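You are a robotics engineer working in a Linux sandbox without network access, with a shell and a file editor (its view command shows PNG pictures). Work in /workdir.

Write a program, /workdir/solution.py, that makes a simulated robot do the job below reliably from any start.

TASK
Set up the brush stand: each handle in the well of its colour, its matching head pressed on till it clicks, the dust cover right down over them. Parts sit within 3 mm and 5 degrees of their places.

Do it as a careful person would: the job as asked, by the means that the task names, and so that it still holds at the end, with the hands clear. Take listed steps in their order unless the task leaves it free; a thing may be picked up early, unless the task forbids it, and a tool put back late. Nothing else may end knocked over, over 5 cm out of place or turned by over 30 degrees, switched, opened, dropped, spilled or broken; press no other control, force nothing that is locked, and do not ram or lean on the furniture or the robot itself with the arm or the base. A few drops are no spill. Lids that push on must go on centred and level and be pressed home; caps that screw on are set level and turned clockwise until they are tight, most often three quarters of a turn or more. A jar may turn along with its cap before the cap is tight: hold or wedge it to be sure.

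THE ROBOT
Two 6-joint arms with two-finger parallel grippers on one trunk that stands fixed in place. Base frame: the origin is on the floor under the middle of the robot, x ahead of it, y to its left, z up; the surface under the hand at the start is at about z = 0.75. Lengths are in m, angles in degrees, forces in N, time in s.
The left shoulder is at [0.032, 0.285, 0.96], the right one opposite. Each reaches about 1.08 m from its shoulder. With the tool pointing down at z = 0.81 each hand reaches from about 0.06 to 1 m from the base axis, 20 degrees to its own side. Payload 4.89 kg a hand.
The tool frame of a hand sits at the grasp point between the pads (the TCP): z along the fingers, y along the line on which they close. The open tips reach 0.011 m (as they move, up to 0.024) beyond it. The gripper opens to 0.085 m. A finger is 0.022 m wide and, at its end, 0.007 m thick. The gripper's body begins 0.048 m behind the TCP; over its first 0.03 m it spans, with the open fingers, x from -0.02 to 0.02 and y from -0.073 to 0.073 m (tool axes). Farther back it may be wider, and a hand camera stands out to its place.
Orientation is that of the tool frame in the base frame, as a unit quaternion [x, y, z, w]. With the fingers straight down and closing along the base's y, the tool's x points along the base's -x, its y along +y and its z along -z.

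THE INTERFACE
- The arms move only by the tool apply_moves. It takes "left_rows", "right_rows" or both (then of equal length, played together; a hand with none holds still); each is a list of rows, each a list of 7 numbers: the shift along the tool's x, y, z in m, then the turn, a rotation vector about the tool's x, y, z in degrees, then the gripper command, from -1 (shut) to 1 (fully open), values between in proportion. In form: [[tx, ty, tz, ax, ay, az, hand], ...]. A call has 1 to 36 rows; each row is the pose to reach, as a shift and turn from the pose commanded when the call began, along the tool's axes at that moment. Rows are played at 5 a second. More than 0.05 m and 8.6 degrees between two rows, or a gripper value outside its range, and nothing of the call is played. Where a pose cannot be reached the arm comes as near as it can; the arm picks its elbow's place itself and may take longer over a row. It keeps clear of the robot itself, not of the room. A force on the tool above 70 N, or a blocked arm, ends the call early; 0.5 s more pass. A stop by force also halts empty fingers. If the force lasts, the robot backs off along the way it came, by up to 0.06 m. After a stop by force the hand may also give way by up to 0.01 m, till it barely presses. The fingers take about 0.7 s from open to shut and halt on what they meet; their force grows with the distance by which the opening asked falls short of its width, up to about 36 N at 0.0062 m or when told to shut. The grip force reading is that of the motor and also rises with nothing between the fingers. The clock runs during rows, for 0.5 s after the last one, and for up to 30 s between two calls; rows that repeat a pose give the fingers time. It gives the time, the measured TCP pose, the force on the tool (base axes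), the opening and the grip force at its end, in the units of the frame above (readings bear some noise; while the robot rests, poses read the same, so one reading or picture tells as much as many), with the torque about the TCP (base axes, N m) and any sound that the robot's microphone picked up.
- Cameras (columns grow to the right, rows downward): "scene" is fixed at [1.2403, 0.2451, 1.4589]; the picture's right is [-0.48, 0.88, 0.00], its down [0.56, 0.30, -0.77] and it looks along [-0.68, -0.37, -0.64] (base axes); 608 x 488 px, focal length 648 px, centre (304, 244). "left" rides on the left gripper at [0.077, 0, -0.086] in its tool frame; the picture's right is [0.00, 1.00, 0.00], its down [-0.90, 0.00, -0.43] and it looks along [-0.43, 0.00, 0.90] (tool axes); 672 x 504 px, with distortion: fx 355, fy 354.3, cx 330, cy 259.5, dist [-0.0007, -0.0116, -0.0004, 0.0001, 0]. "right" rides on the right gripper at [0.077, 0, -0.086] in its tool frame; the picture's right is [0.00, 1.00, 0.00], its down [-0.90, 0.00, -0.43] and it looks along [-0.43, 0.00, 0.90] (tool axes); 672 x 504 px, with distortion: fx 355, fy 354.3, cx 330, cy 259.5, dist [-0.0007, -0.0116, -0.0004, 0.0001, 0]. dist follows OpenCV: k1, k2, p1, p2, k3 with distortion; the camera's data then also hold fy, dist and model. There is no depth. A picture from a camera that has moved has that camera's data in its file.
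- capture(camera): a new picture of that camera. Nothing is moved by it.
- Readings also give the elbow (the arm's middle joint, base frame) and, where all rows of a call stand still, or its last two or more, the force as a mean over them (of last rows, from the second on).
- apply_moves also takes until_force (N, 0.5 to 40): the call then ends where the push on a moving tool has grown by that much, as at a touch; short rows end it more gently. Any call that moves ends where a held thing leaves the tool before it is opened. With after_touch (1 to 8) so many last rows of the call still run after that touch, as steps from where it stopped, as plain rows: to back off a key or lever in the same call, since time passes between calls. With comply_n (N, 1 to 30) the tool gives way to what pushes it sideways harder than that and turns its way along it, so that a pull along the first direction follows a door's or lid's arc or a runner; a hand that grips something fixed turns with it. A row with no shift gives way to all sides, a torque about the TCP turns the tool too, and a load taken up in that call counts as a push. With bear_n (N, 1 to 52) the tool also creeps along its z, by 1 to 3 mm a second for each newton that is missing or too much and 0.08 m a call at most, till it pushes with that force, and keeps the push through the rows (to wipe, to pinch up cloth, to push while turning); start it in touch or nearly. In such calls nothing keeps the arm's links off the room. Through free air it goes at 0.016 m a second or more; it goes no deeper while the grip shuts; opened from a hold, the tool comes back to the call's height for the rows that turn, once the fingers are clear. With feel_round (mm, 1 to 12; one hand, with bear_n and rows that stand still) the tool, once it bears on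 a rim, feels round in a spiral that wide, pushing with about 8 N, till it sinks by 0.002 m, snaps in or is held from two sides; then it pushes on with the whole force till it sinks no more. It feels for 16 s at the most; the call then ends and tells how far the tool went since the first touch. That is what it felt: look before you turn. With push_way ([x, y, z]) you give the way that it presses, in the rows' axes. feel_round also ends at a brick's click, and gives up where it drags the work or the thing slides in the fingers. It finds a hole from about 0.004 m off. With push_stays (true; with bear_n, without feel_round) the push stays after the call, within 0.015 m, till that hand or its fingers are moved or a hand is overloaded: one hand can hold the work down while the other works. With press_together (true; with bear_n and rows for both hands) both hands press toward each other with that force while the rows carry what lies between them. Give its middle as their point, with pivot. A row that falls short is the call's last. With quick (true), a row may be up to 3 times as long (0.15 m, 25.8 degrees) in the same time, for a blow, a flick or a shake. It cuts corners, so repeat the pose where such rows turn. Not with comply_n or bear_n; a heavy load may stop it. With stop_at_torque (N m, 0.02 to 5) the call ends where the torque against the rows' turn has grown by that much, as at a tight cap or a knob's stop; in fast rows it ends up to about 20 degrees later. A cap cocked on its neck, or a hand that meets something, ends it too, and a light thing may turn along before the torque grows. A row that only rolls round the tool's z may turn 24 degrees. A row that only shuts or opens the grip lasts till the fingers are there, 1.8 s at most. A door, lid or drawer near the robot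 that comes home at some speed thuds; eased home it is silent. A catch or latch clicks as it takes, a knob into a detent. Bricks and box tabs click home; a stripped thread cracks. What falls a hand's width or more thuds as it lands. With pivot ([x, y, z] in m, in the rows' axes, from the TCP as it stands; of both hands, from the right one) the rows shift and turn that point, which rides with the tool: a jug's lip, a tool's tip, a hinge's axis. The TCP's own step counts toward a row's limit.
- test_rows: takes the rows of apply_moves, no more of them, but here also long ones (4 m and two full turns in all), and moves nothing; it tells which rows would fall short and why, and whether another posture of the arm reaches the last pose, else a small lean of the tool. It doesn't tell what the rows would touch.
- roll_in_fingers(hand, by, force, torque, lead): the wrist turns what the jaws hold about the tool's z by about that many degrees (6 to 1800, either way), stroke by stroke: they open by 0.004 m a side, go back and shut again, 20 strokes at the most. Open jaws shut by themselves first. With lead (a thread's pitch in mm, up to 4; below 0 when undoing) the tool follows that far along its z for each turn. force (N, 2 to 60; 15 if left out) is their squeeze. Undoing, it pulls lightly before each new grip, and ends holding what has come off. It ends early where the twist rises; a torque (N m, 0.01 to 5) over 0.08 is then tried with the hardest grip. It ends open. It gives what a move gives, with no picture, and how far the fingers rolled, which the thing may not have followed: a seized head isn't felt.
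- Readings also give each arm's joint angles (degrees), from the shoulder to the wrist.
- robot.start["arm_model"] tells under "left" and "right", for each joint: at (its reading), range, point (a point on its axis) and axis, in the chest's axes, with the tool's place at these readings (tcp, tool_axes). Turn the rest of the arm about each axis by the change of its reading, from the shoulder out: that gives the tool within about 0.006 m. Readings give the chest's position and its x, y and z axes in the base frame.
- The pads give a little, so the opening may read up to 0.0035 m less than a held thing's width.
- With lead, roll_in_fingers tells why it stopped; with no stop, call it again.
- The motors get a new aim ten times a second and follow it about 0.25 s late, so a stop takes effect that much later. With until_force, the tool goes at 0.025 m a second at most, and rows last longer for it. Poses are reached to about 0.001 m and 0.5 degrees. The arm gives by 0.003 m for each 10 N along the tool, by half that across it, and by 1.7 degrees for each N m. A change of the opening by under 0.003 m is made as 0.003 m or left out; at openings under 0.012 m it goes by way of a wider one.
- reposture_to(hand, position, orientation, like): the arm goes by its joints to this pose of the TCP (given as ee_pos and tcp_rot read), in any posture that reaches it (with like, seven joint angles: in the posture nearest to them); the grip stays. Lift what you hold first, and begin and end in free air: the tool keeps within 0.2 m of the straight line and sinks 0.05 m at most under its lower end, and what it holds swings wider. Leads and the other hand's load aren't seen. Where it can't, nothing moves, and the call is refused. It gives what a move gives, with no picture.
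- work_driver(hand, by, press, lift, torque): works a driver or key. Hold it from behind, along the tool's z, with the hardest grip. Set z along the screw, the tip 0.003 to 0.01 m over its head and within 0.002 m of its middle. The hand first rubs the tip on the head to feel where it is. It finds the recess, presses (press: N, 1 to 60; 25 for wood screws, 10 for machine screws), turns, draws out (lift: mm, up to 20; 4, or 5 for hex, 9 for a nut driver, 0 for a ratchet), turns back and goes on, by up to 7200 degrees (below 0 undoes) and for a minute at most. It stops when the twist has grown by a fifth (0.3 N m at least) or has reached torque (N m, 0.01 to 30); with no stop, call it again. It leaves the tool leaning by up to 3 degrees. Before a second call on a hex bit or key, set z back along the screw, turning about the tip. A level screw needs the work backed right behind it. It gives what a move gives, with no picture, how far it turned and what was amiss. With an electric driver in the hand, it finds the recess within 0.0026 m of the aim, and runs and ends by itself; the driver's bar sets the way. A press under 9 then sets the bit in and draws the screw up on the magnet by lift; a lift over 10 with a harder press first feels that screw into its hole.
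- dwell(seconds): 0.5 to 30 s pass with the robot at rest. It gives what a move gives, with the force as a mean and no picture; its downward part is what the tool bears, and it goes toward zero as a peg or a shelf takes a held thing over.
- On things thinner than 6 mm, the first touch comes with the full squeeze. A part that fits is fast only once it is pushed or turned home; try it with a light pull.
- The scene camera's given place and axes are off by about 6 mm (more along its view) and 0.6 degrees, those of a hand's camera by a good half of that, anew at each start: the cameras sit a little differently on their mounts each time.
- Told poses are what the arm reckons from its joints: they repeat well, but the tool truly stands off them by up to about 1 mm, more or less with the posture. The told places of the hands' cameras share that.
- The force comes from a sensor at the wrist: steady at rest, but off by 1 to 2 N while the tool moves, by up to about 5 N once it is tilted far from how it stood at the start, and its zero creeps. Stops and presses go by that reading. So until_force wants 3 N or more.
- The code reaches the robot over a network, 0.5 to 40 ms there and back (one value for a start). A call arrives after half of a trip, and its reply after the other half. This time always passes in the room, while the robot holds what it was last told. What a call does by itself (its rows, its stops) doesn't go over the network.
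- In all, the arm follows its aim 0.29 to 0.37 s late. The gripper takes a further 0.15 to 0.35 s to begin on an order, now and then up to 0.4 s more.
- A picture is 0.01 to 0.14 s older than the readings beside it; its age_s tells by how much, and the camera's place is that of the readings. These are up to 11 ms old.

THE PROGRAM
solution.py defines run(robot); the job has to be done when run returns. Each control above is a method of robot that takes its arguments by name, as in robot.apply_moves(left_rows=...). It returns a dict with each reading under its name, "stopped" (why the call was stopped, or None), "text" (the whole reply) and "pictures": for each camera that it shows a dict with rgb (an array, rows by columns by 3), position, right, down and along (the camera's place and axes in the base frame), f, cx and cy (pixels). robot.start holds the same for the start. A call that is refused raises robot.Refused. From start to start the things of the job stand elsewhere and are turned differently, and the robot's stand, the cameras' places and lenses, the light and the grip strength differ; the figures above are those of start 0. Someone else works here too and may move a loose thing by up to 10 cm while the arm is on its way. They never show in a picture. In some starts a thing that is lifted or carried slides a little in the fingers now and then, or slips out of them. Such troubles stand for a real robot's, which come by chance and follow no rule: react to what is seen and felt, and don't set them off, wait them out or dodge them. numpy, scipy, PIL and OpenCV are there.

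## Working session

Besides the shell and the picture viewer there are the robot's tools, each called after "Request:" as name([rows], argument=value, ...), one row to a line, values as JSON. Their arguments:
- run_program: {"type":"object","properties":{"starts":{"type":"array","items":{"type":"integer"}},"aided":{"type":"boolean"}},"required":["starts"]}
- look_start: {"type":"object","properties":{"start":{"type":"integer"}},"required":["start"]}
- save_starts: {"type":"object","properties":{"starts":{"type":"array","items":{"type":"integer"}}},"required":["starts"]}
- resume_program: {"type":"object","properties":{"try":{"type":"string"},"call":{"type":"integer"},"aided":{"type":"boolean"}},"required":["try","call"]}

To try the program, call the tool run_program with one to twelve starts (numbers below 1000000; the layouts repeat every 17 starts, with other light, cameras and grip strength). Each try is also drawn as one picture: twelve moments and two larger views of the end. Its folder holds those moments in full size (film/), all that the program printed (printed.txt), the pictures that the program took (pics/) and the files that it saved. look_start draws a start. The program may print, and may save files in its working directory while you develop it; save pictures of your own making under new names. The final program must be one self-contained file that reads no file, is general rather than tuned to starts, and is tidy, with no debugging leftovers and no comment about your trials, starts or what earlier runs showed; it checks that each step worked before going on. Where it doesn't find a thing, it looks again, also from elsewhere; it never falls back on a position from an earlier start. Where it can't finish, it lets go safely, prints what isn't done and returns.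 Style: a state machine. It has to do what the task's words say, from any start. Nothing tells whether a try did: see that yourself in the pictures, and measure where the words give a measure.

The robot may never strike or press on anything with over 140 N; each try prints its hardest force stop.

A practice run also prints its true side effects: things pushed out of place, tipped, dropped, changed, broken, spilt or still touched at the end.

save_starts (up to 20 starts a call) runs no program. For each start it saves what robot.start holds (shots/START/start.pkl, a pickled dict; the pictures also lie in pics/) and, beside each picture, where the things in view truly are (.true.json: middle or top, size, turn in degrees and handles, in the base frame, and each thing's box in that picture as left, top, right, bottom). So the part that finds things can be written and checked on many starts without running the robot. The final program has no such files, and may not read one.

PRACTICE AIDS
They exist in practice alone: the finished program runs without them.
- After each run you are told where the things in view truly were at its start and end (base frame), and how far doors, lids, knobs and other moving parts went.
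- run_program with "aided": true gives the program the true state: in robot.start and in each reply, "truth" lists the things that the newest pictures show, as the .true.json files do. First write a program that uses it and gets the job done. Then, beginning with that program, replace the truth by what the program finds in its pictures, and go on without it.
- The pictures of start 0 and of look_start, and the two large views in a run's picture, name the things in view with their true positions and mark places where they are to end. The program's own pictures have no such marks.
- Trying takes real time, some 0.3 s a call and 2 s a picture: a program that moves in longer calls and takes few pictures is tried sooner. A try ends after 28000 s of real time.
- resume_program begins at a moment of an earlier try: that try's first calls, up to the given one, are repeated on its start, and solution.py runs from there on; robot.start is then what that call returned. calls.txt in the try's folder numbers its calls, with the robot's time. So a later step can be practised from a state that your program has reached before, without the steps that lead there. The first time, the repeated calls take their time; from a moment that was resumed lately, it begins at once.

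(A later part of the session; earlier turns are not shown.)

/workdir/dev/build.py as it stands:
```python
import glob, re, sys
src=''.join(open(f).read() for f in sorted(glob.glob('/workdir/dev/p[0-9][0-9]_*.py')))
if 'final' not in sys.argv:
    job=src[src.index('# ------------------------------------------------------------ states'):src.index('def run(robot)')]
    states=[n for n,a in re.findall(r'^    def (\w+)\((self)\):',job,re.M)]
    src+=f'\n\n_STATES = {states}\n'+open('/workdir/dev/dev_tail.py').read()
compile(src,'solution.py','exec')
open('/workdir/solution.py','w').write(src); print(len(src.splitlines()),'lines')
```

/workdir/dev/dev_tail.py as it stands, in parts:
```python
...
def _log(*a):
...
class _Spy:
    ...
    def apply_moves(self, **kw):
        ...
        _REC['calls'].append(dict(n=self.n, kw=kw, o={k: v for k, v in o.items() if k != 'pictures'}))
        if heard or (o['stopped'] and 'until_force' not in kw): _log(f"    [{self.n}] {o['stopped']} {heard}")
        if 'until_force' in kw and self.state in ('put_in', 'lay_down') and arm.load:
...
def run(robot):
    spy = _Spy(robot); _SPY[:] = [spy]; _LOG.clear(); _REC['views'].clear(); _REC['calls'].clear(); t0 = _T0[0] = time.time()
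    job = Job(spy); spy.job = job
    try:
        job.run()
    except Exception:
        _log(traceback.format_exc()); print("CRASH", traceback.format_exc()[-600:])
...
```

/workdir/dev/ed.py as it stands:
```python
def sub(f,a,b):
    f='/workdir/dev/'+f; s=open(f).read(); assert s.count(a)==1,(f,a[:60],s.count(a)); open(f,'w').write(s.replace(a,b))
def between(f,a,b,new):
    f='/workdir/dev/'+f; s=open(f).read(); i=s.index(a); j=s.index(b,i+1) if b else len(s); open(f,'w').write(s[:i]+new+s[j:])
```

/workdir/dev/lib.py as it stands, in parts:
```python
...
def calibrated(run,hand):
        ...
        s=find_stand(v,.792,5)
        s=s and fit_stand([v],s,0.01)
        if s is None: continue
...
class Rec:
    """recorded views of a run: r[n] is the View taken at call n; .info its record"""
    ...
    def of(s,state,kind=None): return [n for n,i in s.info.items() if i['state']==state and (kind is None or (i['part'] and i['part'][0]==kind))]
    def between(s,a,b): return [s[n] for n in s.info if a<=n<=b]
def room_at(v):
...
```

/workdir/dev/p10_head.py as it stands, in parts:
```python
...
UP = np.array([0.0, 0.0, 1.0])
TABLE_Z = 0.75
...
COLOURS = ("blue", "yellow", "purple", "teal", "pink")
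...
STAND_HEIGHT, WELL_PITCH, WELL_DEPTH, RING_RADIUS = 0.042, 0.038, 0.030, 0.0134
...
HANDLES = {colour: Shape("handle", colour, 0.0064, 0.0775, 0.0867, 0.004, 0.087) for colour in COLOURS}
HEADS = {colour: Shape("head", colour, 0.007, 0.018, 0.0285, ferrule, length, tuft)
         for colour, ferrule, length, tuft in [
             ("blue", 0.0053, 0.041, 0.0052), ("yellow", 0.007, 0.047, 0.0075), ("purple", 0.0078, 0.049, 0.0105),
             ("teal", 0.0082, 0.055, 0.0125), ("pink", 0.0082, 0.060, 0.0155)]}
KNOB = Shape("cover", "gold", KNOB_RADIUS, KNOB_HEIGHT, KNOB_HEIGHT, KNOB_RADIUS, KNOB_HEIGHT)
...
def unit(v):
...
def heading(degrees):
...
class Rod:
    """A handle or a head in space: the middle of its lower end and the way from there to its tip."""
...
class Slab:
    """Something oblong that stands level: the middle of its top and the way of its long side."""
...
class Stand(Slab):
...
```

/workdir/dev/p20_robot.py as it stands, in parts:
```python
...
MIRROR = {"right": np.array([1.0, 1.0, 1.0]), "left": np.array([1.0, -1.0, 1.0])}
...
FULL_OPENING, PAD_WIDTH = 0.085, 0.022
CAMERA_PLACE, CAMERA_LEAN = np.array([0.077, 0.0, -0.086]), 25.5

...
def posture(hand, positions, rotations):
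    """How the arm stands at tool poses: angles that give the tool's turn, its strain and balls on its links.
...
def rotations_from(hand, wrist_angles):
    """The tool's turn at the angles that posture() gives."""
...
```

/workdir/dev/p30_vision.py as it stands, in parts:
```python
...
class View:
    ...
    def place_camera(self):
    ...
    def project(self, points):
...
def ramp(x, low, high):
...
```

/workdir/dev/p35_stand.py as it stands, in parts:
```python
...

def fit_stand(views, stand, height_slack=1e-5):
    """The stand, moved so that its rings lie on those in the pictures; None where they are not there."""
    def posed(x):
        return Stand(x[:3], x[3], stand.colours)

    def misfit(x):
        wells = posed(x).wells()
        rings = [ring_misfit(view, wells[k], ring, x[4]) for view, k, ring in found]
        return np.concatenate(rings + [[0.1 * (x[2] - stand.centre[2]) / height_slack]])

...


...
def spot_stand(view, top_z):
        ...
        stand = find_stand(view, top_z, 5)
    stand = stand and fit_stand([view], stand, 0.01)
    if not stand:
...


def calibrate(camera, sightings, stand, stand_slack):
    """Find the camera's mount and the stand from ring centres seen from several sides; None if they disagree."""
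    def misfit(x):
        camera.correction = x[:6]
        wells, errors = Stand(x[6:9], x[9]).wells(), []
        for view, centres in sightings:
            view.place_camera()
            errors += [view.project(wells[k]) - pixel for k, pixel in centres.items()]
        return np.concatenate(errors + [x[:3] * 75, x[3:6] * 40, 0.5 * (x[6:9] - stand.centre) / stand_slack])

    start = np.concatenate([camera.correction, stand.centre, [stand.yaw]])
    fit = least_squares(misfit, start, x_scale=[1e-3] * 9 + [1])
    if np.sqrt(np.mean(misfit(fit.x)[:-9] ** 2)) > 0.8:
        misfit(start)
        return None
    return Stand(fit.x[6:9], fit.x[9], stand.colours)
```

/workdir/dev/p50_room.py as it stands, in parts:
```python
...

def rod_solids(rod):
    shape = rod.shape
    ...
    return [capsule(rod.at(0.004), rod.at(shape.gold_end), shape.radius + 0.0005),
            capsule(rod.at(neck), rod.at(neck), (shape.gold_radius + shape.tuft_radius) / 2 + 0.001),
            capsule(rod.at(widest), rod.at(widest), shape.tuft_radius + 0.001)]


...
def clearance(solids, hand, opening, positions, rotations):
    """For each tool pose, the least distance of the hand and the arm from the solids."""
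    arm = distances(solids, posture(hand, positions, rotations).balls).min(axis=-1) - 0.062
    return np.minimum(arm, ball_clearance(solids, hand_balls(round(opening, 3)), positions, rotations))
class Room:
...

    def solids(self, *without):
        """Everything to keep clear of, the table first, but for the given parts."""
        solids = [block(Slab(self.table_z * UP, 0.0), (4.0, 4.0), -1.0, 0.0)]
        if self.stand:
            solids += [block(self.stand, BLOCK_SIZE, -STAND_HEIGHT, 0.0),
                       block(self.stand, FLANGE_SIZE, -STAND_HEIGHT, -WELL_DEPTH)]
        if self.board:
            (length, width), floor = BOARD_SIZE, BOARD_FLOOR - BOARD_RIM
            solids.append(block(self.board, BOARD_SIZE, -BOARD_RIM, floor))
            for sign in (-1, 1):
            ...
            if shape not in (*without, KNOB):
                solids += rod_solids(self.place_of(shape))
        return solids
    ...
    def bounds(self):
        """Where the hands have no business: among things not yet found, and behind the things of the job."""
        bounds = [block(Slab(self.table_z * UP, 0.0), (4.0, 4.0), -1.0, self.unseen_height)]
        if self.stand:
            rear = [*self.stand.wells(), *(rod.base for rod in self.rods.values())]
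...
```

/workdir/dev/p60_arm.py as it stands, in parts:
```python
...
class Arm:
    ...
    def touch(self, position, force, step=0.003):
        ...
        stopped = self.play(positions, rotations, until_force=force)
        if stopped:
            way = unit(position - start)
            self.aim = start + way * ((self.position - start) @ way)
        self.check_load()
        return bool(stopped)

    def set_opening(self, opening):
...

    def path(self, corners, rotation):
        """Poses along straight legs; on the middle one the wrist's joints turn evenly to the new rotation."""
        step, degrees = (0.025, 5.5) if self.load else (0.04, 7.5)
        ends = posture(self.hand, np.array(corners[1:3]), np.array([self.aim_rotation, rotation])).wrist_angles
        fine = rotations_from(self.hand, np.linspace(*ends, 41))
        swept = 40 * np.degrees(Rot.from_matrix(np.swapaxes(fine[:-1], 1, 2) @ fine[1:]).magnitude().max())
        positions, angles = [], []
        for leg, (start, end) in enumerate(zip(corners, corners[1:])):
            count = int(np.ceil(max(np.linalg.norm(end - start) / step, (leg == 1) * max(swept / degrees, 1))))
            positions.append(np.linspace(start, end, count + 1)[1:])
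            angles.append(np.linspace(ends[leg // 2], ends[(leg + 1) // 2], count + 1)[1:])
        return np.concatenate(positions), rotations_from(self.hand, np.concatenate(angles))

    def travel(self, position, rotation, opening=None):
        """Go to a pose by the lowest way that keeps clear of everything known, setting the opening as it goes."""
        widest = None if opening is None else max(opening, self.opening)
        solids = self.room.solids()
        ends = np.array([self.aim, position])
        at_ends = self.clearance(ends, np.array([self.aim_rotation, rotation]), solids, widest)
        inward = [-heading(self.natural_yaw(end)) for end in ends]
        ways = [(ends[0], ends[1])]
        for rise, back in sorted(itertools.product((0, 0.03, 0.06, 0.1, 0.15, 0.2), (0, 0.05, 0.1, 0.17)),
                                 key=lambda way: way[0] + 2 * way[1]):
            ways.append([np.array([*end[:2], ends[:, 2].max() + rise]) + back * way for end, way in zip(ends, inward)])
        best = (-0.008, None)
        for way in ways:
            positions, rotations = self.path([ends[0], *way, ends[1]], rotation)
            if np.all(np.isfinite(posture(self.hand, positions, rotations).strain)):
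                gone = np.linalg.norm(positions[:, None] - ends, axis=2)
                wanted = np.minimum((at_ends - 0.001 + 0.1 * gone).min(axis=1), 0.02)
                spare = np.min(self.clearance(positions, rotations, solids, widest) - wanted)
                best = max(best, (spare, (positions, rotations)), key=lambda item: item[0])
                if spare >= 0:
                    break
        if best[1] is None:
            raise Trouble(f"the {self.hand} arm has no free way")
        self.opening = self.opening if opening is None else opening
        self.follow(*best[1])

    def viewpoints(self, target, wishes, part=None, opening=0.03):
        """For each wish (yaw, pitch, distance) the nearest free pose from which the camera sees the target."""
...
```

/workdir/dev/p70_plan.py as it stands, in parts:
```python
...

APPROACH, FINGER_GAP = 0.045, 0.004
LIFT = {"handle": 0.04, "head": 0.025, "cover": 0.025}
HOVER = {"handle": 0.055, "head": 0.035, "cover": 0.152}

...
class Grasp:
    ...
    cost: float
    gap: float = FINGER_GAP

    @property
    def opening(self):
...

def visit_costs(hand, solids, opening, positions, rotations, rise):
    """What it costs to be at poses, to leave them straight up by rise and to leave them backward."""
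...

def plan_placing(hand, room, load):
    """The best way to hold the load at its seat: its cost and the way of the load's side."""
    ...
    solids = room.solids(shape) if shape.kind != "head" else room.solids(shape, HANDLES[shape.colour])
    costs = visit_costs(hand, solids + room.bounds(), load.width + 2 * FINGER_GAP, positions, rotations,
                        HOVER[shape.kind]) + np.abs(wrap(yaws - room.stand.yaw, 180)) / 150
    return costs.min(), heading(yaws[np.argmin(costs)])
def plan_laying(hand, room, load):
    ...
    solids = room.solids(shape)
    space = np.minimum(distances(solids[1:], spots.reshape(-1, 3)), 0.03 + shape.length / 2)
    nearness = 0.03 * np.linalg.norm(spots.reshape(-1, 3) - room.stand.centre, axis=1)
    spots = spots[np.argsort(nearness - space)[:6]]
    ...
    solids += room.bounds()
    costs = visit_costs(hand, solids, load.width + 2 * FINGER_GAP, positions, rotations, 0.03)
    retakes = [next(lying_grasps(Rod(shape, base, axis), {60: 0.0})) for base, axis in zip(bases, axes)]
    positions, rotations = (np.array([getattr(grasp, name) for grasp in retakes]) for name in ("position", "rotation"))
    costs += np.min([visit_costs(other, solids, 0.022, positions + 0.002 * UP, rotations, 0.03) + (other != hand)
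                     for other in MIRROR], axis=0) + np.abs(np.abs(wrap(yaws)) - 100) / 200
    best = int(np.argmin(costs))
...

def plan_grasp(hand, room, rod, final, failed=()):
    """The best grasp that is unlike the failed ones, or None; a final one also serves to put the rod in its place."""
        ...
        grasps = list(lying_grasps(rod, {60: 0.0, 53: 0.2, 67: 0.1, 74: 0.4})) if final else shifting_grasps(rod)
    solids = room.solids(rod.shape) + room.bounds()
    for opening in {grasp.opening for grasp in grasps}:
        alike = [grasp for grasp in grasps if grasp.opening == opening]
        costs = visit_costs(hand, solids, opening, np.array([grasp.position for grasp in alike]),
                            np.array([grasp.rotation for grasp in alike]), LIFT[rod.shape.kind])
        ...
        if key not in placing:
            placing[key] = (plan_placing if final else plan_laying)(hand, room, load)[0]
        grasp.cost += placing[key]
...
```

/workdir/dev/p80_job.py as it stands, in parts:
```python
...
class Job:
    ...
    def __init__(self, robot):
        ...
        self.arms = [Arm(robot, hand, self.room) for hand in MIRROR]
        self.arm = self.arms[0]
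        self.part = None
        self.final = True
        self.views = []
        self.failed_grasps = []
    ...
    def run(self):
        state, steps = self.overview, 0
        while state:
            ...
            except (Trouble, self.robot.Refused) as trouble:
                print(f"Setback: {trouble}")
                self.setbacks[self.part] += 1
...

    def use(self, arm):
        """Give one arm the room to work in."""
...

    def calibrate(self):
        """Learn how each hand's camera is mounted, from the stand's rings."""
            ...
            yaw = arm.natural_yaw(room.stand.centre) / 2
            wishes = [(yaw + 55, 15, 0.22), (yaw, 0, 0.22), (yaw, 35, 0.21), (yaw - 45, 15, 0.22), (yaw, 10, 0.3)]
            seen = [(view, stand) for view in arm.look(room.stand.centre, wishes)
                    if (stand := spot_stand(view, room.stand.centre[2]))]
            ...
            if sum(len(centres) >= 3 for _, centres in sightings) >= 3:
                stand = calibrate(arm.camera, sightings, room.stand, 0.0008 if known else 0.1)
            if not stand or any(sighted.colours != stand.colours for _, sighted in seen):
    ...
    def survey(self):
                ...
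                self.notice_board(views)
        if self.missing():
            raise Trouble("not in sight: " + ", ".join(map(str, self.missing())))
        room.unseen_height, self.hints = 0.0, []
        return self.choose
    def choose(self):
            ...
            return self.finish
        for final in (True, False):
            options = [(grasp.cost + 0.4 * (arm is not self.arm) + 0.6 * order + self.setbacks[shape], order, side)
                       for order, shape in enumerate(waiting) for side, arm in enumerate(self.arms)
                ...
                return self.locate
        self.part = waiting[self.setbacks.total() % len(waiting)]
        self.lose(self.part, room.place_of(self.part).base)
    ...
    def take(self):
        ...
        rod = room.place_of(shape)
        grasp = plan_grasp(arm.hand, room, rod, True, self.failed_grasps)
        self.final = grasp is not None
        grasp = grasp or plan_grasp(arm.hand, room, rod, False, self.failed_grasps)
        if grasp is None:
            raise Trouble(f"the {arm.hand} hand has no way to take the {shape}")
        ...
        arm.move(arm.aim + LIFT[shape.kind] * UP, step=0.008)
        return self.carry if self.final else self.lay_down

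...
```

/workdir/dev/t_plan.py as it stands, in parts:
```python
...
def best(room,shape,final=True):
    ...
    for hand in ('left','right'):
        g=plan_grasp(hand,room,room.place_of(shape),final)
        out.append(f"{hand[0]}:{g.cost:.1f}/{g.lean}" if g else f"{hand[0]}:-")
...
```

View /workdir/runs/011_start3/film.png

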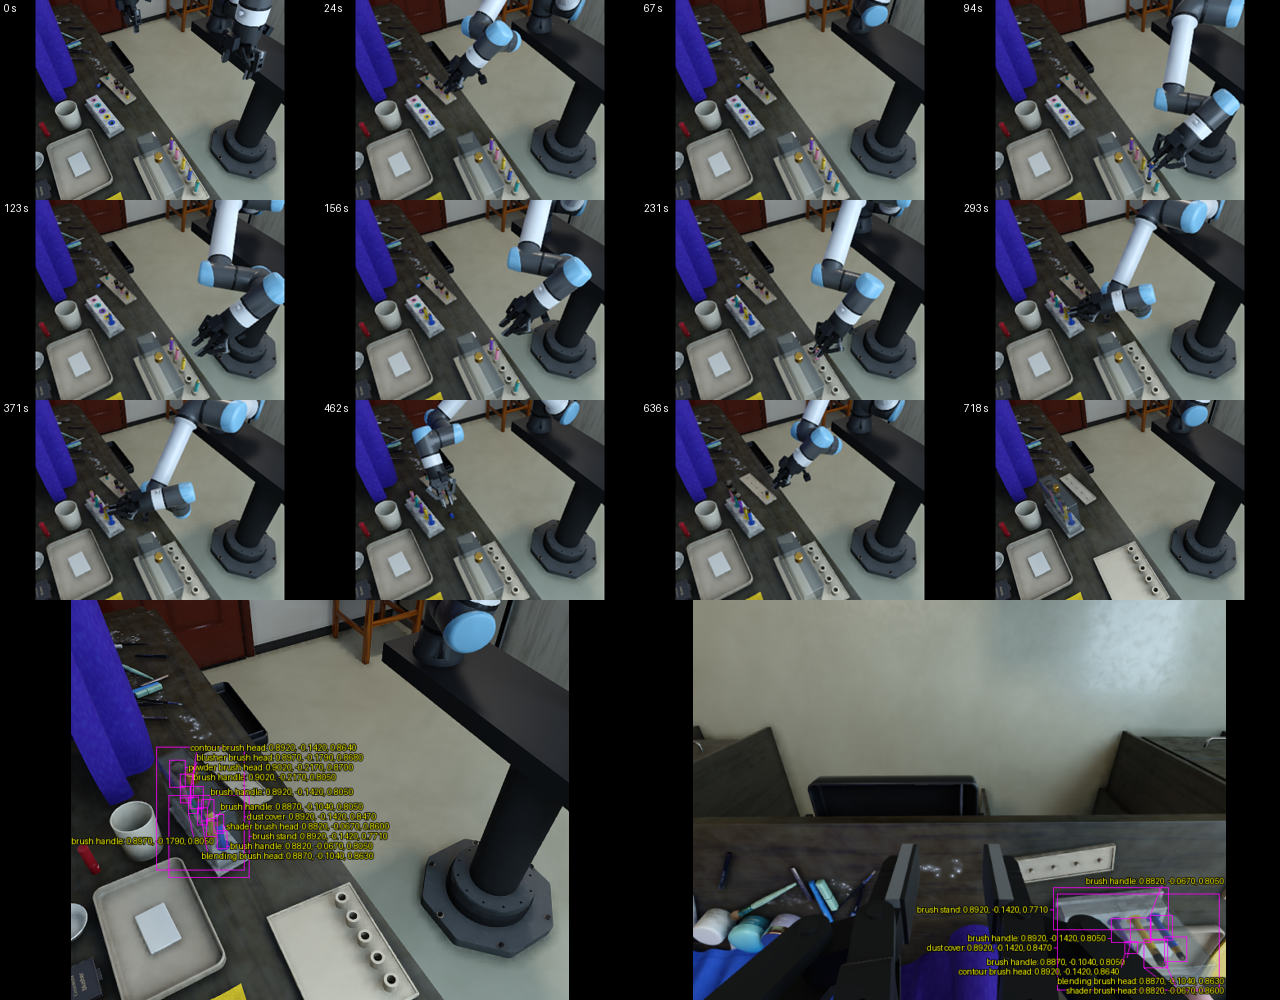

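```bash
cd /workdir/dev && python3 - <<'E'
from lib import *
np.set_printoptions(precision=3)
r=Rec('011_start3')
for n in (152,155,156):
    if n not in r.calls: continue
    o=r.calls[n]['o']; P=np.array(o['right_ee_pos']); R=Rot.from_quat(o['right_tcp_rot']).as_matrix(); p=posture('right',P,R)
    print(n,p.wrist_angles,p.balls.tolist() and p.balls.round(3).tolist(), 'leant' in o['text'])
for n,c in r.calls.items():
    if 'leant' in c['o']['text']: print(n,end=' ')
print()
# lowest arm ball in every call of every run, with contact flag
for run in sorted(glob.glob('/workdir/runs/01[01]_start[0-6]')):
    r=Rec(run.split('/')[-1]); low=[]
    for n,c in r.calls.items():
        h='left' if 'left_rows' in c['kw'] else 'right'; o=c['o']; p=posture(h,np.array(o[h+'_ee_pos']),Rot.from_quat(o[h+'_tcp_rot']).as_matrix())
        b=p.balls[np.argmin(p.balls[:,2])]; low.append((round(b[2],3),round(b[0],3),n,'leant' in o['text']))
    print(run[-10:],[tuple(map(float,x)) for x in sorted(low)[:2]])
r=Rec('011_start4'); c=r.calls[54]; print(len(c['kw']['left_rows']) if 'left_rows' in c['kw'] else len(c['kw']['right_rows']), c['o']['text'][-900:])
print(r.calls[53]['o']['right_ee_pos'], r.calls[53]['o']['right_finger_force'])
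E
grep -A14 "take yellow head" ../runs/011_start6/log.txt | cut -c1-170 | sed -n 1,40p
```

```text
152 [ 27.502  69.986 139.475  17.014] [[0.65, 0.038, 0.911], [0.62, 0.022, 0.817], [0.682, -0.096, 0.817], [0.637, -0.119, 0.861], [0.593, -0.142, 0.906], [0.552, -0.164, 0.947]] True
155 [ 27.602  69.998 139.505  16.94 ] [[0.646, 0.038, 0.91], [0.616, 0.022, 0.816], [0.678, -0.097, 0.816], [0.634, -0.12, 0.861], [0.591, -0.143, 0.906], [0.549, -0.164, 0.948]] True
156 [ 27.638  70.371 139.568  17.046] [[0.646, 0.038, 0.911], [0.617, 0.023, 0.817], [0.679, -0.096, 0.817], [0.635, -0.119, 0.861], [0.591, -0.142, 0.906], [0.55, -0.163, 0.948]] True
151 152 153 155 156 157 158 164 165 169 170 177 178 181 182 183 184 185 193 194 198 199 200 
010_start0 [(0.84, 0.443, 198.0, 0.0), (0.84, 0.443, 199.0, 0.0)]
010_start1 [(0.837, 0.52, 166.0, 0.0), (0.837, 0.52, 167.0, 0.0)]
010_start2 [(0.836, 0.495, 197.0, 0.0), (0.836, 0.495, 198.0, 0.0)]
010_start3 [(1.313, 0.387, 62.0, 0.0), (1.313, 0.388, 1.0, 0.0)]
011_start2 [(0.806, 0.616, 214.0, 0.0), (0.806, 0.616, 215.0, 0.0)]
011_start3 [(0.816, 0.616, 155.0, 1.0), (0.816, 0.62, 183.0, 1.0)]
011_start4 [(0.94, 0.401, 50.0, 0.0), (0.94, 0.401, 51.0, 0.0)]
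011_start5 [(0.842, 0.45, 132.0, 0.0), (0.842, 0.45, 133.0, 0.0)]
011_start6 [(0.842, 0.528, 134.0, 0.0), (0.842, 0.528, 135.0, 0.0)]
27 time_s: 96.1
left_ee_pos: [0.5004, 0.4601, 1.0805]
left_tcp_rot: [0.002, 0.999, 0.0, 0.045]
left_force: [0.6, -0.2, 0.3]
left_moment: [0.04, 0.08, 0.0]
left_gripper_width: 0.0295
left_finger_force: 0.1
left_joint angles: [-24.0, -12.0, 0.0, 111.1, 103.8, 87.9, -24.1]
left_elbow: [-0.0179, 0.3778, 1.376]
right_ee_pos: [0.7223, 0.0721, 0.9462]
right_tcp_rot: [-0.065, 0.924, 0.03, 0.376]
right_force: [0.8, 2.5, -1.7]
right_moment: [-0.26, -0.03, -0.27]
right_gripper_width: 0.0
right_finger_force: 31.8
right_joint angles: [31.9, 40.4, 0.0, 85.6, 167.9, 106.0, 17.6]
right_elbow: [0.2901, -0.268, 1.2841]
right joints allow a turn about the tool's z of: [150.0, -190.0]
chest position: [0.0001, 0.0002, 0.9599]
chest axes: [[1.0, 0.0, -0.0001], [0.0, 1.0, -0.0001], [0.0001, 0.0001, 1.0]]
stopped in row 19 (right hand): the held thing left the tool; the commanded pose is now the measured one
[0.6159, 0.4016, 0.8665] 39.9
[186] t=369 take yellow head r
    saw yellow head err [-0.1 -0.4  1.3] tilt 87/89 az 95
    [191] TRUE in hand: tool [-0.1  0.5  1.4] world [ 0.1  0.6 -1.3] tilt 89 (thought 87)
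[192] t=379 lay_down yellow head r
    [195] touch 4.0: stop off seat [-107.     7.8  -80.9] F [-0.9  0.   1.4] w 47.3
[198] t=397 locate yellow head r
    saw yellow head err [-0.1  1.   0.6] tilt 87/91 az -91
[204] t=408 take yellow head r
    saw yellow head err [0.1 0.8 0.8] tilt 86/91 az -91
    [209] TRUE in hand: tool [-0.2 -0.1  0.8] world [-0.   0.2 -0.8] tilt 89 (thought 86)
[210] t=418 carry yellow head r
    [211] stopped in row 5 (right hand): the held thing left the tool; the commanded pose is now the measured one []
    [211] TRUE in hand: tool [ 13.6 -17.8  46.3] world [-13.5  25.8 -42.4] tilt 88 (thought 80)
    [211] !! Trouble: the yellow head slipped out of the fingers
[211] t=419 recover yellow head r
[212] t=421 survey yellow head r
    saw yellow head err [0.4 0.3 0.5] tilt 89/88 az -82
[218] t=431 locate yellow head r
    saw yellow head err [-0.1  0.3  1.5] tilt 87/88 az -84
[224] t=441 take yellow head r
    saw yellow head err [0.1 0.1 1.3] tilt 87/88 az -83
    [229] TRUE in hand: tool [-1.5 -0.7  0.8] world [-0.6 -1.1 -1.3] tilt 89 (thought 87)
[230] t=451 carry yellow head r
[232] t=458 put_in yellow head r
    [234] touch 6.0: stop off seat [-0.1  0.4  5.7] F [0.1 0.6 0.1] w 13.5
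    [235] stopped in row 25 (right hand): the force on the tool changed by as much as was asked; the commanded pose now lies on the row's line, as far along as the tool g
    [235] touch 22.0: stop off seat [ 1.1  1.2 -1.8] F [-0.6  0.6  2.5] w 14.0
    [236] TRUE MOVED blending brush head: by [-2. -2.  0.] to [0.892, -0.016, 0.863] yaw 161.0->161.0 tilt 2->0 tcp [0.874, -0.018, 0.855]
    [237] !! Trouble: no way to take the pink head
[237] t=474 recover pink head r
[237] t=474 survey pink head r
    saw pink head err [-0.3  0.1  1.1] tilt 0/0
    [243] !! Trouble: no way to take the pink head
[243] t=482 recover pink head r
```

```bash
cd /workdir/dev && python3 - <<'E'
from ed import *
# --- arm size and table front
sub('p20_robot.py','''CAMERA_PLACE, CAMERA_LEAN''','''ARM_RADII = np.array([0.062, 0.062, 0.095, 0.075, 0.07, 0.07])
CAMERA_PLACE, CAMERA_LEAN''')
sub('p50_room.py','arm = distances(solids, posture(hand, positions, rotations).balls).min(axis=-1) - 0.062','arm = (distances(solids, posture(hand, positions, rotations).balls) - ARM_RADII).min(axis=-1)')
sub('p50_room.py','''    def solids(self, *without):
        """Everything to keep clear of, the table first, but for the given parts."""
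        solids = [block(Slab(self.table_z * UP, 0.0), (4.0, 4.0), -1.0, 0.0)]
''','''    def solids(self, *without):
        """Everything to keep clear of, but for the given parts. Drawers may stand out under the table's edge."""
        front = self.landmarks()[:, 0].min() - 0.09 if self.stand else 0.0
        table = Slab(np.array([front + 1.0, 0.0, self.table_z]), 0.0)
        return [block(table, (2.0, 4.0), -1.0, 0.0), block(table, (4.0, 4.0), -1.0, -0.03)] + self.things(*without)

    def things(self, *without):
        solids = []
''')
sub('p50_room.py','''        bounds = [block(Slab(self.table_z * UP, 0.0), (4.0, 4.0), -1.0, self.unseen_height)]
''','''        bounds = [block(Slab(self.table_z * UP, 0.0), (4.0, 4.0), -1.0, self.unseen_height)] * bool(self.unseen_height)
''')
sub('p50_room.py','''                solids += rod_solids(self.place_of(shape))''','''                solids += rod_solids(self.place_of(shape), -0.0005 if shape in self.seated else 0.001)''')
sub('p50_room.py','def rod_solids(rod):','def rod_solids(rod, tuft_margin):')
sub('p50_room.py','(shape.gold_radius + shape.tuft_radius) / 2 + 0.001)','(shape.gold_radius + shape.tuft_radius) / 2 + tuft_margin)')
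sub('p50_room.py','shape.tuft_radius + 0.001)]','shape.tuft_radius + tuft_margin)]')
sub('p70_plan.py','distances(solids[1:], spots.reshape(-1, 3))','distances(room.things(shape), spots)')
sub('p70_plan.py','np.linalg.norm(spots.reshape(-1, 3) - room.stand.centre','np.linalg.norm(spots - room.stand.centre')
between('p70_plan.py','def visit_costs','def plan_placing','''def visit_costs(hand, solids, width, gap, positions, rotations, rise):
    """What it costs to be at poses, to leave them backward with open fingers and straight up with closed ones."""
    backward = positions[:, None] - rotations[:, None, :, 2] * np.array([0.0, 0.005, 0.02, APPROACH])[:, None]
    upward = positions[:, None] + UP * np.array([0.004, 0.35 * rise, 0.7 * rise, rise])[:, None]
    turns = np.repeat(rotations[:, None], 4, axis=1)
    costs = 2 * np.maximum(posture(hand, backward, turns).strain, posture(hand, upward, turns).strain).max(axis=1)
    for opening, places, first in [(width + 2 * gap, backward, 1), (width + 0.001, upward, 0)]:
        near = np.isfinite(costs)
        if near.any():
            free = clearance(solids, hand, opening, places[near], turns[near])
            costs[near] += np.where(free.min(axis=1) > 0.0002, 1 - ramp(free[:, first:].min(axis=1), 0, 0.005), np.inf)
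    return costs


''')
sub('p70_plan.py','load.width + 2 * FINGER_GAP, positions, rotations,\n','load.width, FINGER_GAP, positions, rotations,\n')
sub('p70_plan.py','load.width + 2 * FINGER_GAP, positions, rotations, 0.03)','load.width, FINGER_GAP, positions, rotations, 0.03)')
sub('p70_plan.py','''visit_costs(other, solids, 0.022, positions + 0.002 * UP, rotations, 0.03) + (other != hand)
                     for other in MIRROR]''','''visit_costs(other, solids, 0.014, FINGER_GAP, positions + 0.002 * UP, rotations, 0.03)
                     + (other != hand) for other in MIRROR]''')
sub('p70_plan.py','''    for opening in {grasp.opening for grasp in grasps}:
        alike = [grasp for grasp in grasps if grasp.opening == opening]
        costs = visit_costs(hand, solids, opening, np''','''    for width, gap in {(grasp.width, grasp.gap) for grasp in grasps}:
        alike = [grasp for grasp in grasps if (grasp.width, grasp.gap) == (width, gap)]
        costs = visit_costs(hand, solids, width, gap, np''')
sub('p70_plan.py','HOVER = {"handle": 0.055','HOVER = {"handle": 0.05')
# --- stand height
sub('p35_stand.py','def fit_stand(views, stand, height_slack=1e-5):','def fit_stand(views, stand, free_height=False):')
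sub('p35_stand.py','''        return Stand(x[:3], x[3], stand.colours)

    def misfit(x):
        wells = posed(x).wells()''','''        return Stand(np.array([x[0], x[1], x[2] if free_height else stand.centre[2]]), x[3], stand.colours)

    def misfit(x):
        wells = posed(x).wells()''')
sub('p35_stand.py','[[0.1 * (x[2] - stand.centre[2]) / height_slack]]','[[10 * (x[2] - stand.centre[2])]]')
sub('p35_stand.py','fit_stand([view], stand, 0.01)','fit_stand([view], stand, free_height=True)')
between('p35_stand.py','def calibrate(',None,'''def calibrate(camera, sightings, stand, stand_slack):
    """Find the camera's mount and the stand from ring centres seen from several sides; None if they disagree.

    The table's stated height is trusted as long as the pictures do not clearly speak against it."""
    def misfit(x):
        camera.correction = x[:6]
        wells, errors = Stand(x[6:9], x[9]).wells(), []
        for view, centres in sightings:
            view.place_camera()
            errors += [view.project(wells[k]) - pixel for k, pixel in centres.items()]
        height = 5 * np.tanh((x[8] - TABLE_Z - STAND_HEIGHT) / 0.003)
        return np.concatenate(errors + [x[:3] * 75, x[3:6] * 40, (x[6:8] - stand.centre[:2]) / stand_slack, [height]])

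    start = np.concatenate([camera.correction, stand.centre, [stand.yaw]])
    fit = least_squares(misfit, start, x_scale=[1e-3] * 9 + [1])
    if np.sqrt(np.mean(misfit(fit.x)[:-9] ** 2)) > 0.9:
        misfit(start)
        return None
    return Stand(fit.x[6:9], fit.x[9], stand.colours)
''')
sub('p80_job.py','''[(yaw + 55, 15, 0.22), (yaw, 0, 0.22), (yaw, 35, 0.21), (yaw - 45, 15, 0.22), (yaw, 10, 0.3)]
            seen = [(view, stand) for view in arm.look(room.stand.centre, wishes)''','''[(yaw + 55, 15, 0.19), (yaw, -15, 0.19), (yaw - 50, 15, 0.19), (yaw - 10, 50, 0.19),
                      (yaw + 20, 35, 0.19)]
            seen = [(view, stand) for view in arm.look(room.stand.centre + 0.05 * UP, wishes)''')
sub('p80_job.py','0.0008 if known else 0.1','0.0016 if known else 0.2')
# --- touch
sub('p60_arm.py','''        if stopped:
            way = unit(position - start)
            self.aim = start + way * ((self.position - start) @ way)
        self.check_load()
        return bool(stopped)
''','''        touched = bool(stopped) and "was asked" in stopped
        if touched:
            way = unit(position - start)
            self.aim = start + way * ((self.position - start) @ way)
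        elif stopped:
            self.follow_readings(1.0)
        self.check_load()
        if stopped and not touched:
            raise Trouble(f"the {self.hand} arm did not get through: {stopped}")
        return touched
''')
# --- travel
between('p60_arm.py','    def path(self','    def viewpoints','''    def path(self, corners, rotation):
        """Poses along straight legs; on the second one the wrist's joints turn evenly to the new rotation."""
        step, degrees = (0.022, 5.5) if self.load else (0.04, 7.5)
        ends = posture(self.hand, np.array(corners[1:3]), np.array([self.aim_rotation, rotation])).wrist_angles
        fine = rotations_from(self.hand, np.linspace(*ends, 41))
        swept = 40 * np.degrees(Rot.from_matrix(np.swapaxes(fine[:-1], 1, 2) @ fine[1:]).magnitude().max())
        positions, angles = [], []
        for leg, (start, end) in enumerate(zip(corners, corners[1:])):
            count = int(np.ceil(max(np.linalg.norm(end - start) / step, (leg == 1) * max(swept / degrees, 1))))
            positions.append(np.linspace(start, end, count + 1)[1:])
            angles.append(np.linspace(ends[int(leg > 1)], ends[int(leg > 0)], count + 1)[1:])
        return np.concatenate(positions), rotations_from(self.hand, np.concatenate(angles))

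    def ways(self, start, end):
        """Corners of ways between two points, the better ones first. A load is kept low, in case it drops."""
        low, high = sorted([start[2], end[2]])
        levels = high + np.array([0.0, 0.015, 0.03, 0.06, 0.1, 0.15, 0.2])
        if self.load:
            levels = np.append(np.arange(low, high - 0.015, 0.02), levels)
        else:
            yield [start, start, end, end]
        detours = itertools.product(levels, (0.0, 0.05, 0.12), (0.0, 0.045, 0.08, 0.15))
        for level, *backs in sorted(detours, key=lambda way: way[0] * (3 if self.load else 1) + 3 * way[1] + way[2]):
            first, last = (np.array([*point[:2], level]) - back * heading(self.natural_yaw(point) / 2)
                           for point, back in zip((start, end), backs))
            yield [start, first, last, np.array([*last[:2], max(level, end[2])]), end]

    def travel(self, position, rotation, opening=None):
        """Go to a pose by a way that keeps clear of everything known, setting the opening as it goes."""
        widest = None if opening is None else max(opening, self.opening)
        solids = self.room.solids()
        ends = np.array([self.aim, position])
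        at_ends = self.clearance(ends, np.array([self.aim_rotation, rotation]), solids, widest)
        best = (-0.008, None)
        for corners in self.ways(*ends):
            positions, rotations = self.path(corners, rotation)
            if np.all(np.isfinite(posture(self.hand, positions, rotations).strain)):
                gone = np.linalg.norm(positions[:, None] - ends, axis=2)
                wanted = np.minimum((at_ends - 0.001 + 0.1 * gone).min(axis=1), 0.015 if self.load else 0.02)
                spare = np.min(self.clearance(positions, rotations, solids, widest) - wanted)
                best = max(best, (spare, (positions, rotations)), key=lambda item: item[0])
                if spare >= 0:
                    break
        if best[1] is None:
            raise Trouble(f"the {self.hand} arm has no free way")
        self.opening = self.opening if opening is None else opening
        self.follow(*best[1])

''')
sub('p80_job.py','''        for final in (True, False):
            options = [''','''        if number == 0:
            waiting.sort(key=lambda shape: np.linalg.norm(room.rods[shape].base - room.stand.centre))
        for final in (True, False):
            options = [''')
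E
sed -i 's/fit_stand(\[v\],s,0.01)/fit_stand([v],s,True)/' lib.py
cat > t_place.py <<'E'
from t_plan import *
for n in range(17):
    row=[]
    for flip in (0,180):
      for c in COLOURS:
        room=room_of(n); room.stand.yaw+=flip; room.rods={}
        for k in COLOURS:
            room.seated[HANDLES[k]]=np.zeros(3)
            if k!=c: room.seated[HEADS[k]]=np.zeros(3)
        rod=Rod(HEADS[c],np.array([.7,-.3,.757]),heading(90.)); out=''
        for lean in (53,60,74):
            g=next(lying_grasps(rod,{lean:0})); ld=load_of(rod,room,g.position,g.rotation,.015)
            x=min(plan_placing(h,room,ld)[0] for h in ('right','left')); out+='-' if x>50 else str(int(min(x*3,9)))
        row.append(out)
    print(n,' '.join(row))
E
python3 t_place.py; python3 t_plan.py | grep -B3 -E "l:- r:-" | head -20
```

```text
0 00- 00- 00- 22- 00- 00- 00- 00- 22- 00-
1 006 00- 00- 22- 00- 007 00- 00- 22- 006
2 00- 00- 00- 22- 00- 00- 00- 00- 22- 00-
3 00- 00- 00- 22- 00- 00- 00- 00- 22- 00-
4 00- 00- 00- 22- 00- 00- 00- 00- 22- 00-
5 00- 009 00- 22- 00- 00- 00- 009 229 00-
6 00- 00- 00- 22- 00- 00- 00- 00- 22- 10-
7 00- 00- 00- 22- 000 000 001 00- 22- 00-
8 007 00- 00- 22- 00- 00- 009 00- 22- 007
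9 000 00- 00- 22- 00- 00- 00- 00- 22- 001
10 000 007 00- 22- 00- 00- 00- 009 227 000
11 00- 00- 00- 229 00- 007 008 00- 22- 00-
12 000 000 000 222 000 000 000 000 222 000
13 00- 00- 00- 22- 00- 00- 00- 00- 22- 00-
14 000 00- 00- 22- 20- 00- 00- 00- 22- 000
15 00- 00- 00- 22- 00- 00- 00- 00- 22- 00-
16 007 00- 00- 22- 006 006 00- 00- 22- 007
```

```bash
cd /workdir/dev && python3 - <<'E'
from ed import *
between('p70_plan.py','def plan_grasp(','    solids = room.solids(rod.shape)','''def best_grasp(hand, room, rod, grasps, plan_release, failed):
    """The cheapest of the grasps, counting what follows them and their likeness to failed ones, or None."""
''')
sub('p70_plan.py','(plan_placing if final else plan_laying)(hand, room, load)[0]','plan_release(hand, room, load)[0]')
sub('p70_plan.py','''    gap: float = FINGER_GAP
''','''    gap: float = FINGER_GAP
    final: bool = True
''')
sub('p70_plan.py','APPROACH, FINGER_GAP = 0.045, 0.004','APPROACH, FINGER_GAP, RELAYING_COST = 0.045, 0.004, 3.5')
open('p70_plan.py','a').write('''

def plan_grasp(hand, room, rod, failed):
    """The best grasp, or None. One that is not final serves to lay the rod down where it is easier to take."""
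    def direct():
        return list(upright_grasps(rod) if rod.upright else lying_grasps(rod, {58: 0.0, 52: 0.2, 65: 0.1, 72: 0.4}))

    best = best_grasp(hand, room, rod, direct(), plan_placing, failed)
    if rod.shape == KNOB or (best and best.cost < RELAYING_COST):
        return best
    shifting = [replace(grasp, cost=grasp.cost + RELAYING_COST, final=False)
                for grasp in (direct() if rod.upright else shifting_grasps(rod))]
    options = [best, best_grasp(hand, room, rod, shifting, plan_laying, failed)]
    return min(filter(None, options), key=lambda grasp: grasp.cost, default=None)
''')
between('p80_job.py','        state, steps = self.overview, 0','    def use(self','''        state = self.overview
        for _ in range(MOST_STEPS):
            try:
                state = state()
            except (Trouble, self.robot.Refused) as trouble:
                print(f"Setback: {trouble}")
                self.setbacks[self.part] += 1
                state = self.recover
            if state is None:
                return
            if self.setbacks[self.part] > MOST_SETBACKS_WITH_A_PART or self.setbacks.total() > MOST_SETBACKS:
                break
        self.give_up()

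''')
between('p80_job.py','        for final in (True, False):\n            options','        self.part = waiting[self.setbacks.total()','''        best = (np.inf, None, None)
        for (order, shape), arm in itertools.product(enumerate(waiting), self.arms):
            cost = 0.6 * order + 0.6 * self.setbacks[shape] + 0.4 * (arm is not self.arm)
            if cost < best[0] and (grasp := plan_grasp(arm.hand, room, room.place_of(shape), self.failed_grasps)):
                best = min(best, (cost + grasp.cost, shape, arm), key=lambda option: option[0])
        if best[1]:
            self.part = best[1]
            self.use(best[2])
            return self.locate
''')
between('p80_job.py','        grasp = plan_grasp(arm.hand, room, rod, True','        if grasp is None:','''        grasp = plan_grasp(arm.hand, room, rod, self.failed_grasps)
''')
sub('p80_job.py','self.carry if self.final else self.lay_down','self.carry if grasp.final else self.lay_down')
sub('p80_job.py','        self.final = True\n','')
sub('p80_job.py','''        arm = self.arm
        cost, rod, side = plan_laying''','''        arm = self.arm
        self.setbacks[self.part] += 1
        cost, rod, side = plan_laying''')
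sub('p80_job.py','''        if self.missing():
            raise Trouble("not in sight''','''        if self.missing():
            self.setbacks[self.part] += 2
            raise Trouble("not in sight''')
sub('p80_job.py','print(f"Setback: {trouble}")','print(f"Setback: {trouble}"[:110])')
sub('t_plan.py','plan_grasp(hand,room,room.place_of(shape),final)','plan_grasp(hand,room,room.place_of(shape),())')
sub('dev_tail.py','''        if heard or (o['stopped'] and 'until_force' not in kw): _log(f"    [{self.n}] {o['stopped']} {heard}")''','''        if heard or (o['stopped'] and 'was asked' not in o['stopped']): _log(f"    [{self.n}] {(o['stopped'] or '')[:70]} {heard}")
        if 'leant' in o['text']: _log(f"    [{self.n}] !! LEANT")''')
sub('dev_tail.py','''        if not self.truth''' if False else '''    job = Job(spy); spy.job = job
''','''    job = Job(spy); spy.job = job
    import builtins, io
    globals()['print'] = lambda *a: builtins.print(*a) if not str(a[0]).startswith('Setback') else None
''')
E
python3 build.py && python3 - <<'E'
import sys; sys.path.insert(0,'/workdir/dev')
from lib import *
r=Rec('011_start6'); v=r[r.of('survey')[-1]]; room=room_at(v); v=r[r.of('locate')[-1]]; room.rods[HEADS['pink']]=room_at(v).rods[HEADS['pink']]
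t=time.time()
for h in ('right','left'): g=plan_grasp(h,room,room.rods[HEADS['pink']],()); print(g and (g.cost,g.lean,g.final),time.time()-t)
class Fake:
    start=pickle.load(open('/workdir/shots/6/start.pkl','rb')); Refused=RuntimeError
a=Arm(Fake,'right',room); g=plan_grasp('right',room,room.rods[HEADS['pink']],()); a.load=load_of(room.rods.pop(HEADS['pink']),room,g.position,g.rotation,.016)
a.aim,a.aim_rotation=g.position+.025*UP,g.rotation; c,side=plan_placing('right',room,a.load)
a.follow=lambda p,r: print((p*1000).round().astype(int).tolist())
t=time.time(); a.travel(*carrying_poses(a.load,room.seat(HEADS['pink']).base+.035*UP,UP,side)); print(time.time()-t)
E
```

```text
1954 lines
(np.float64(0.31604667427240873), 55, True) 0.10196089744567871
(np.float64(0.3855447922855527), 55, True) 0.15992522239685059
[[783, -156, 809], [784, -135, 809], [785, -114, 809], [786, -93, 809], [787, -72, 809], [788, -52, 809], [789, -31, 809], [790, -10, 809], [791, 11, 809], [791, 31, 809], [792, 52, 809], [793, 73, 809], [793, 73, 827], [793, 73, 845], [793, 73, 863], [793, 73, 881], [793, 73, 899], [813, 79, 899], [832, 84, 899], [851, 90, 899], [870, 95, 899]]
0.026102066040039062
```

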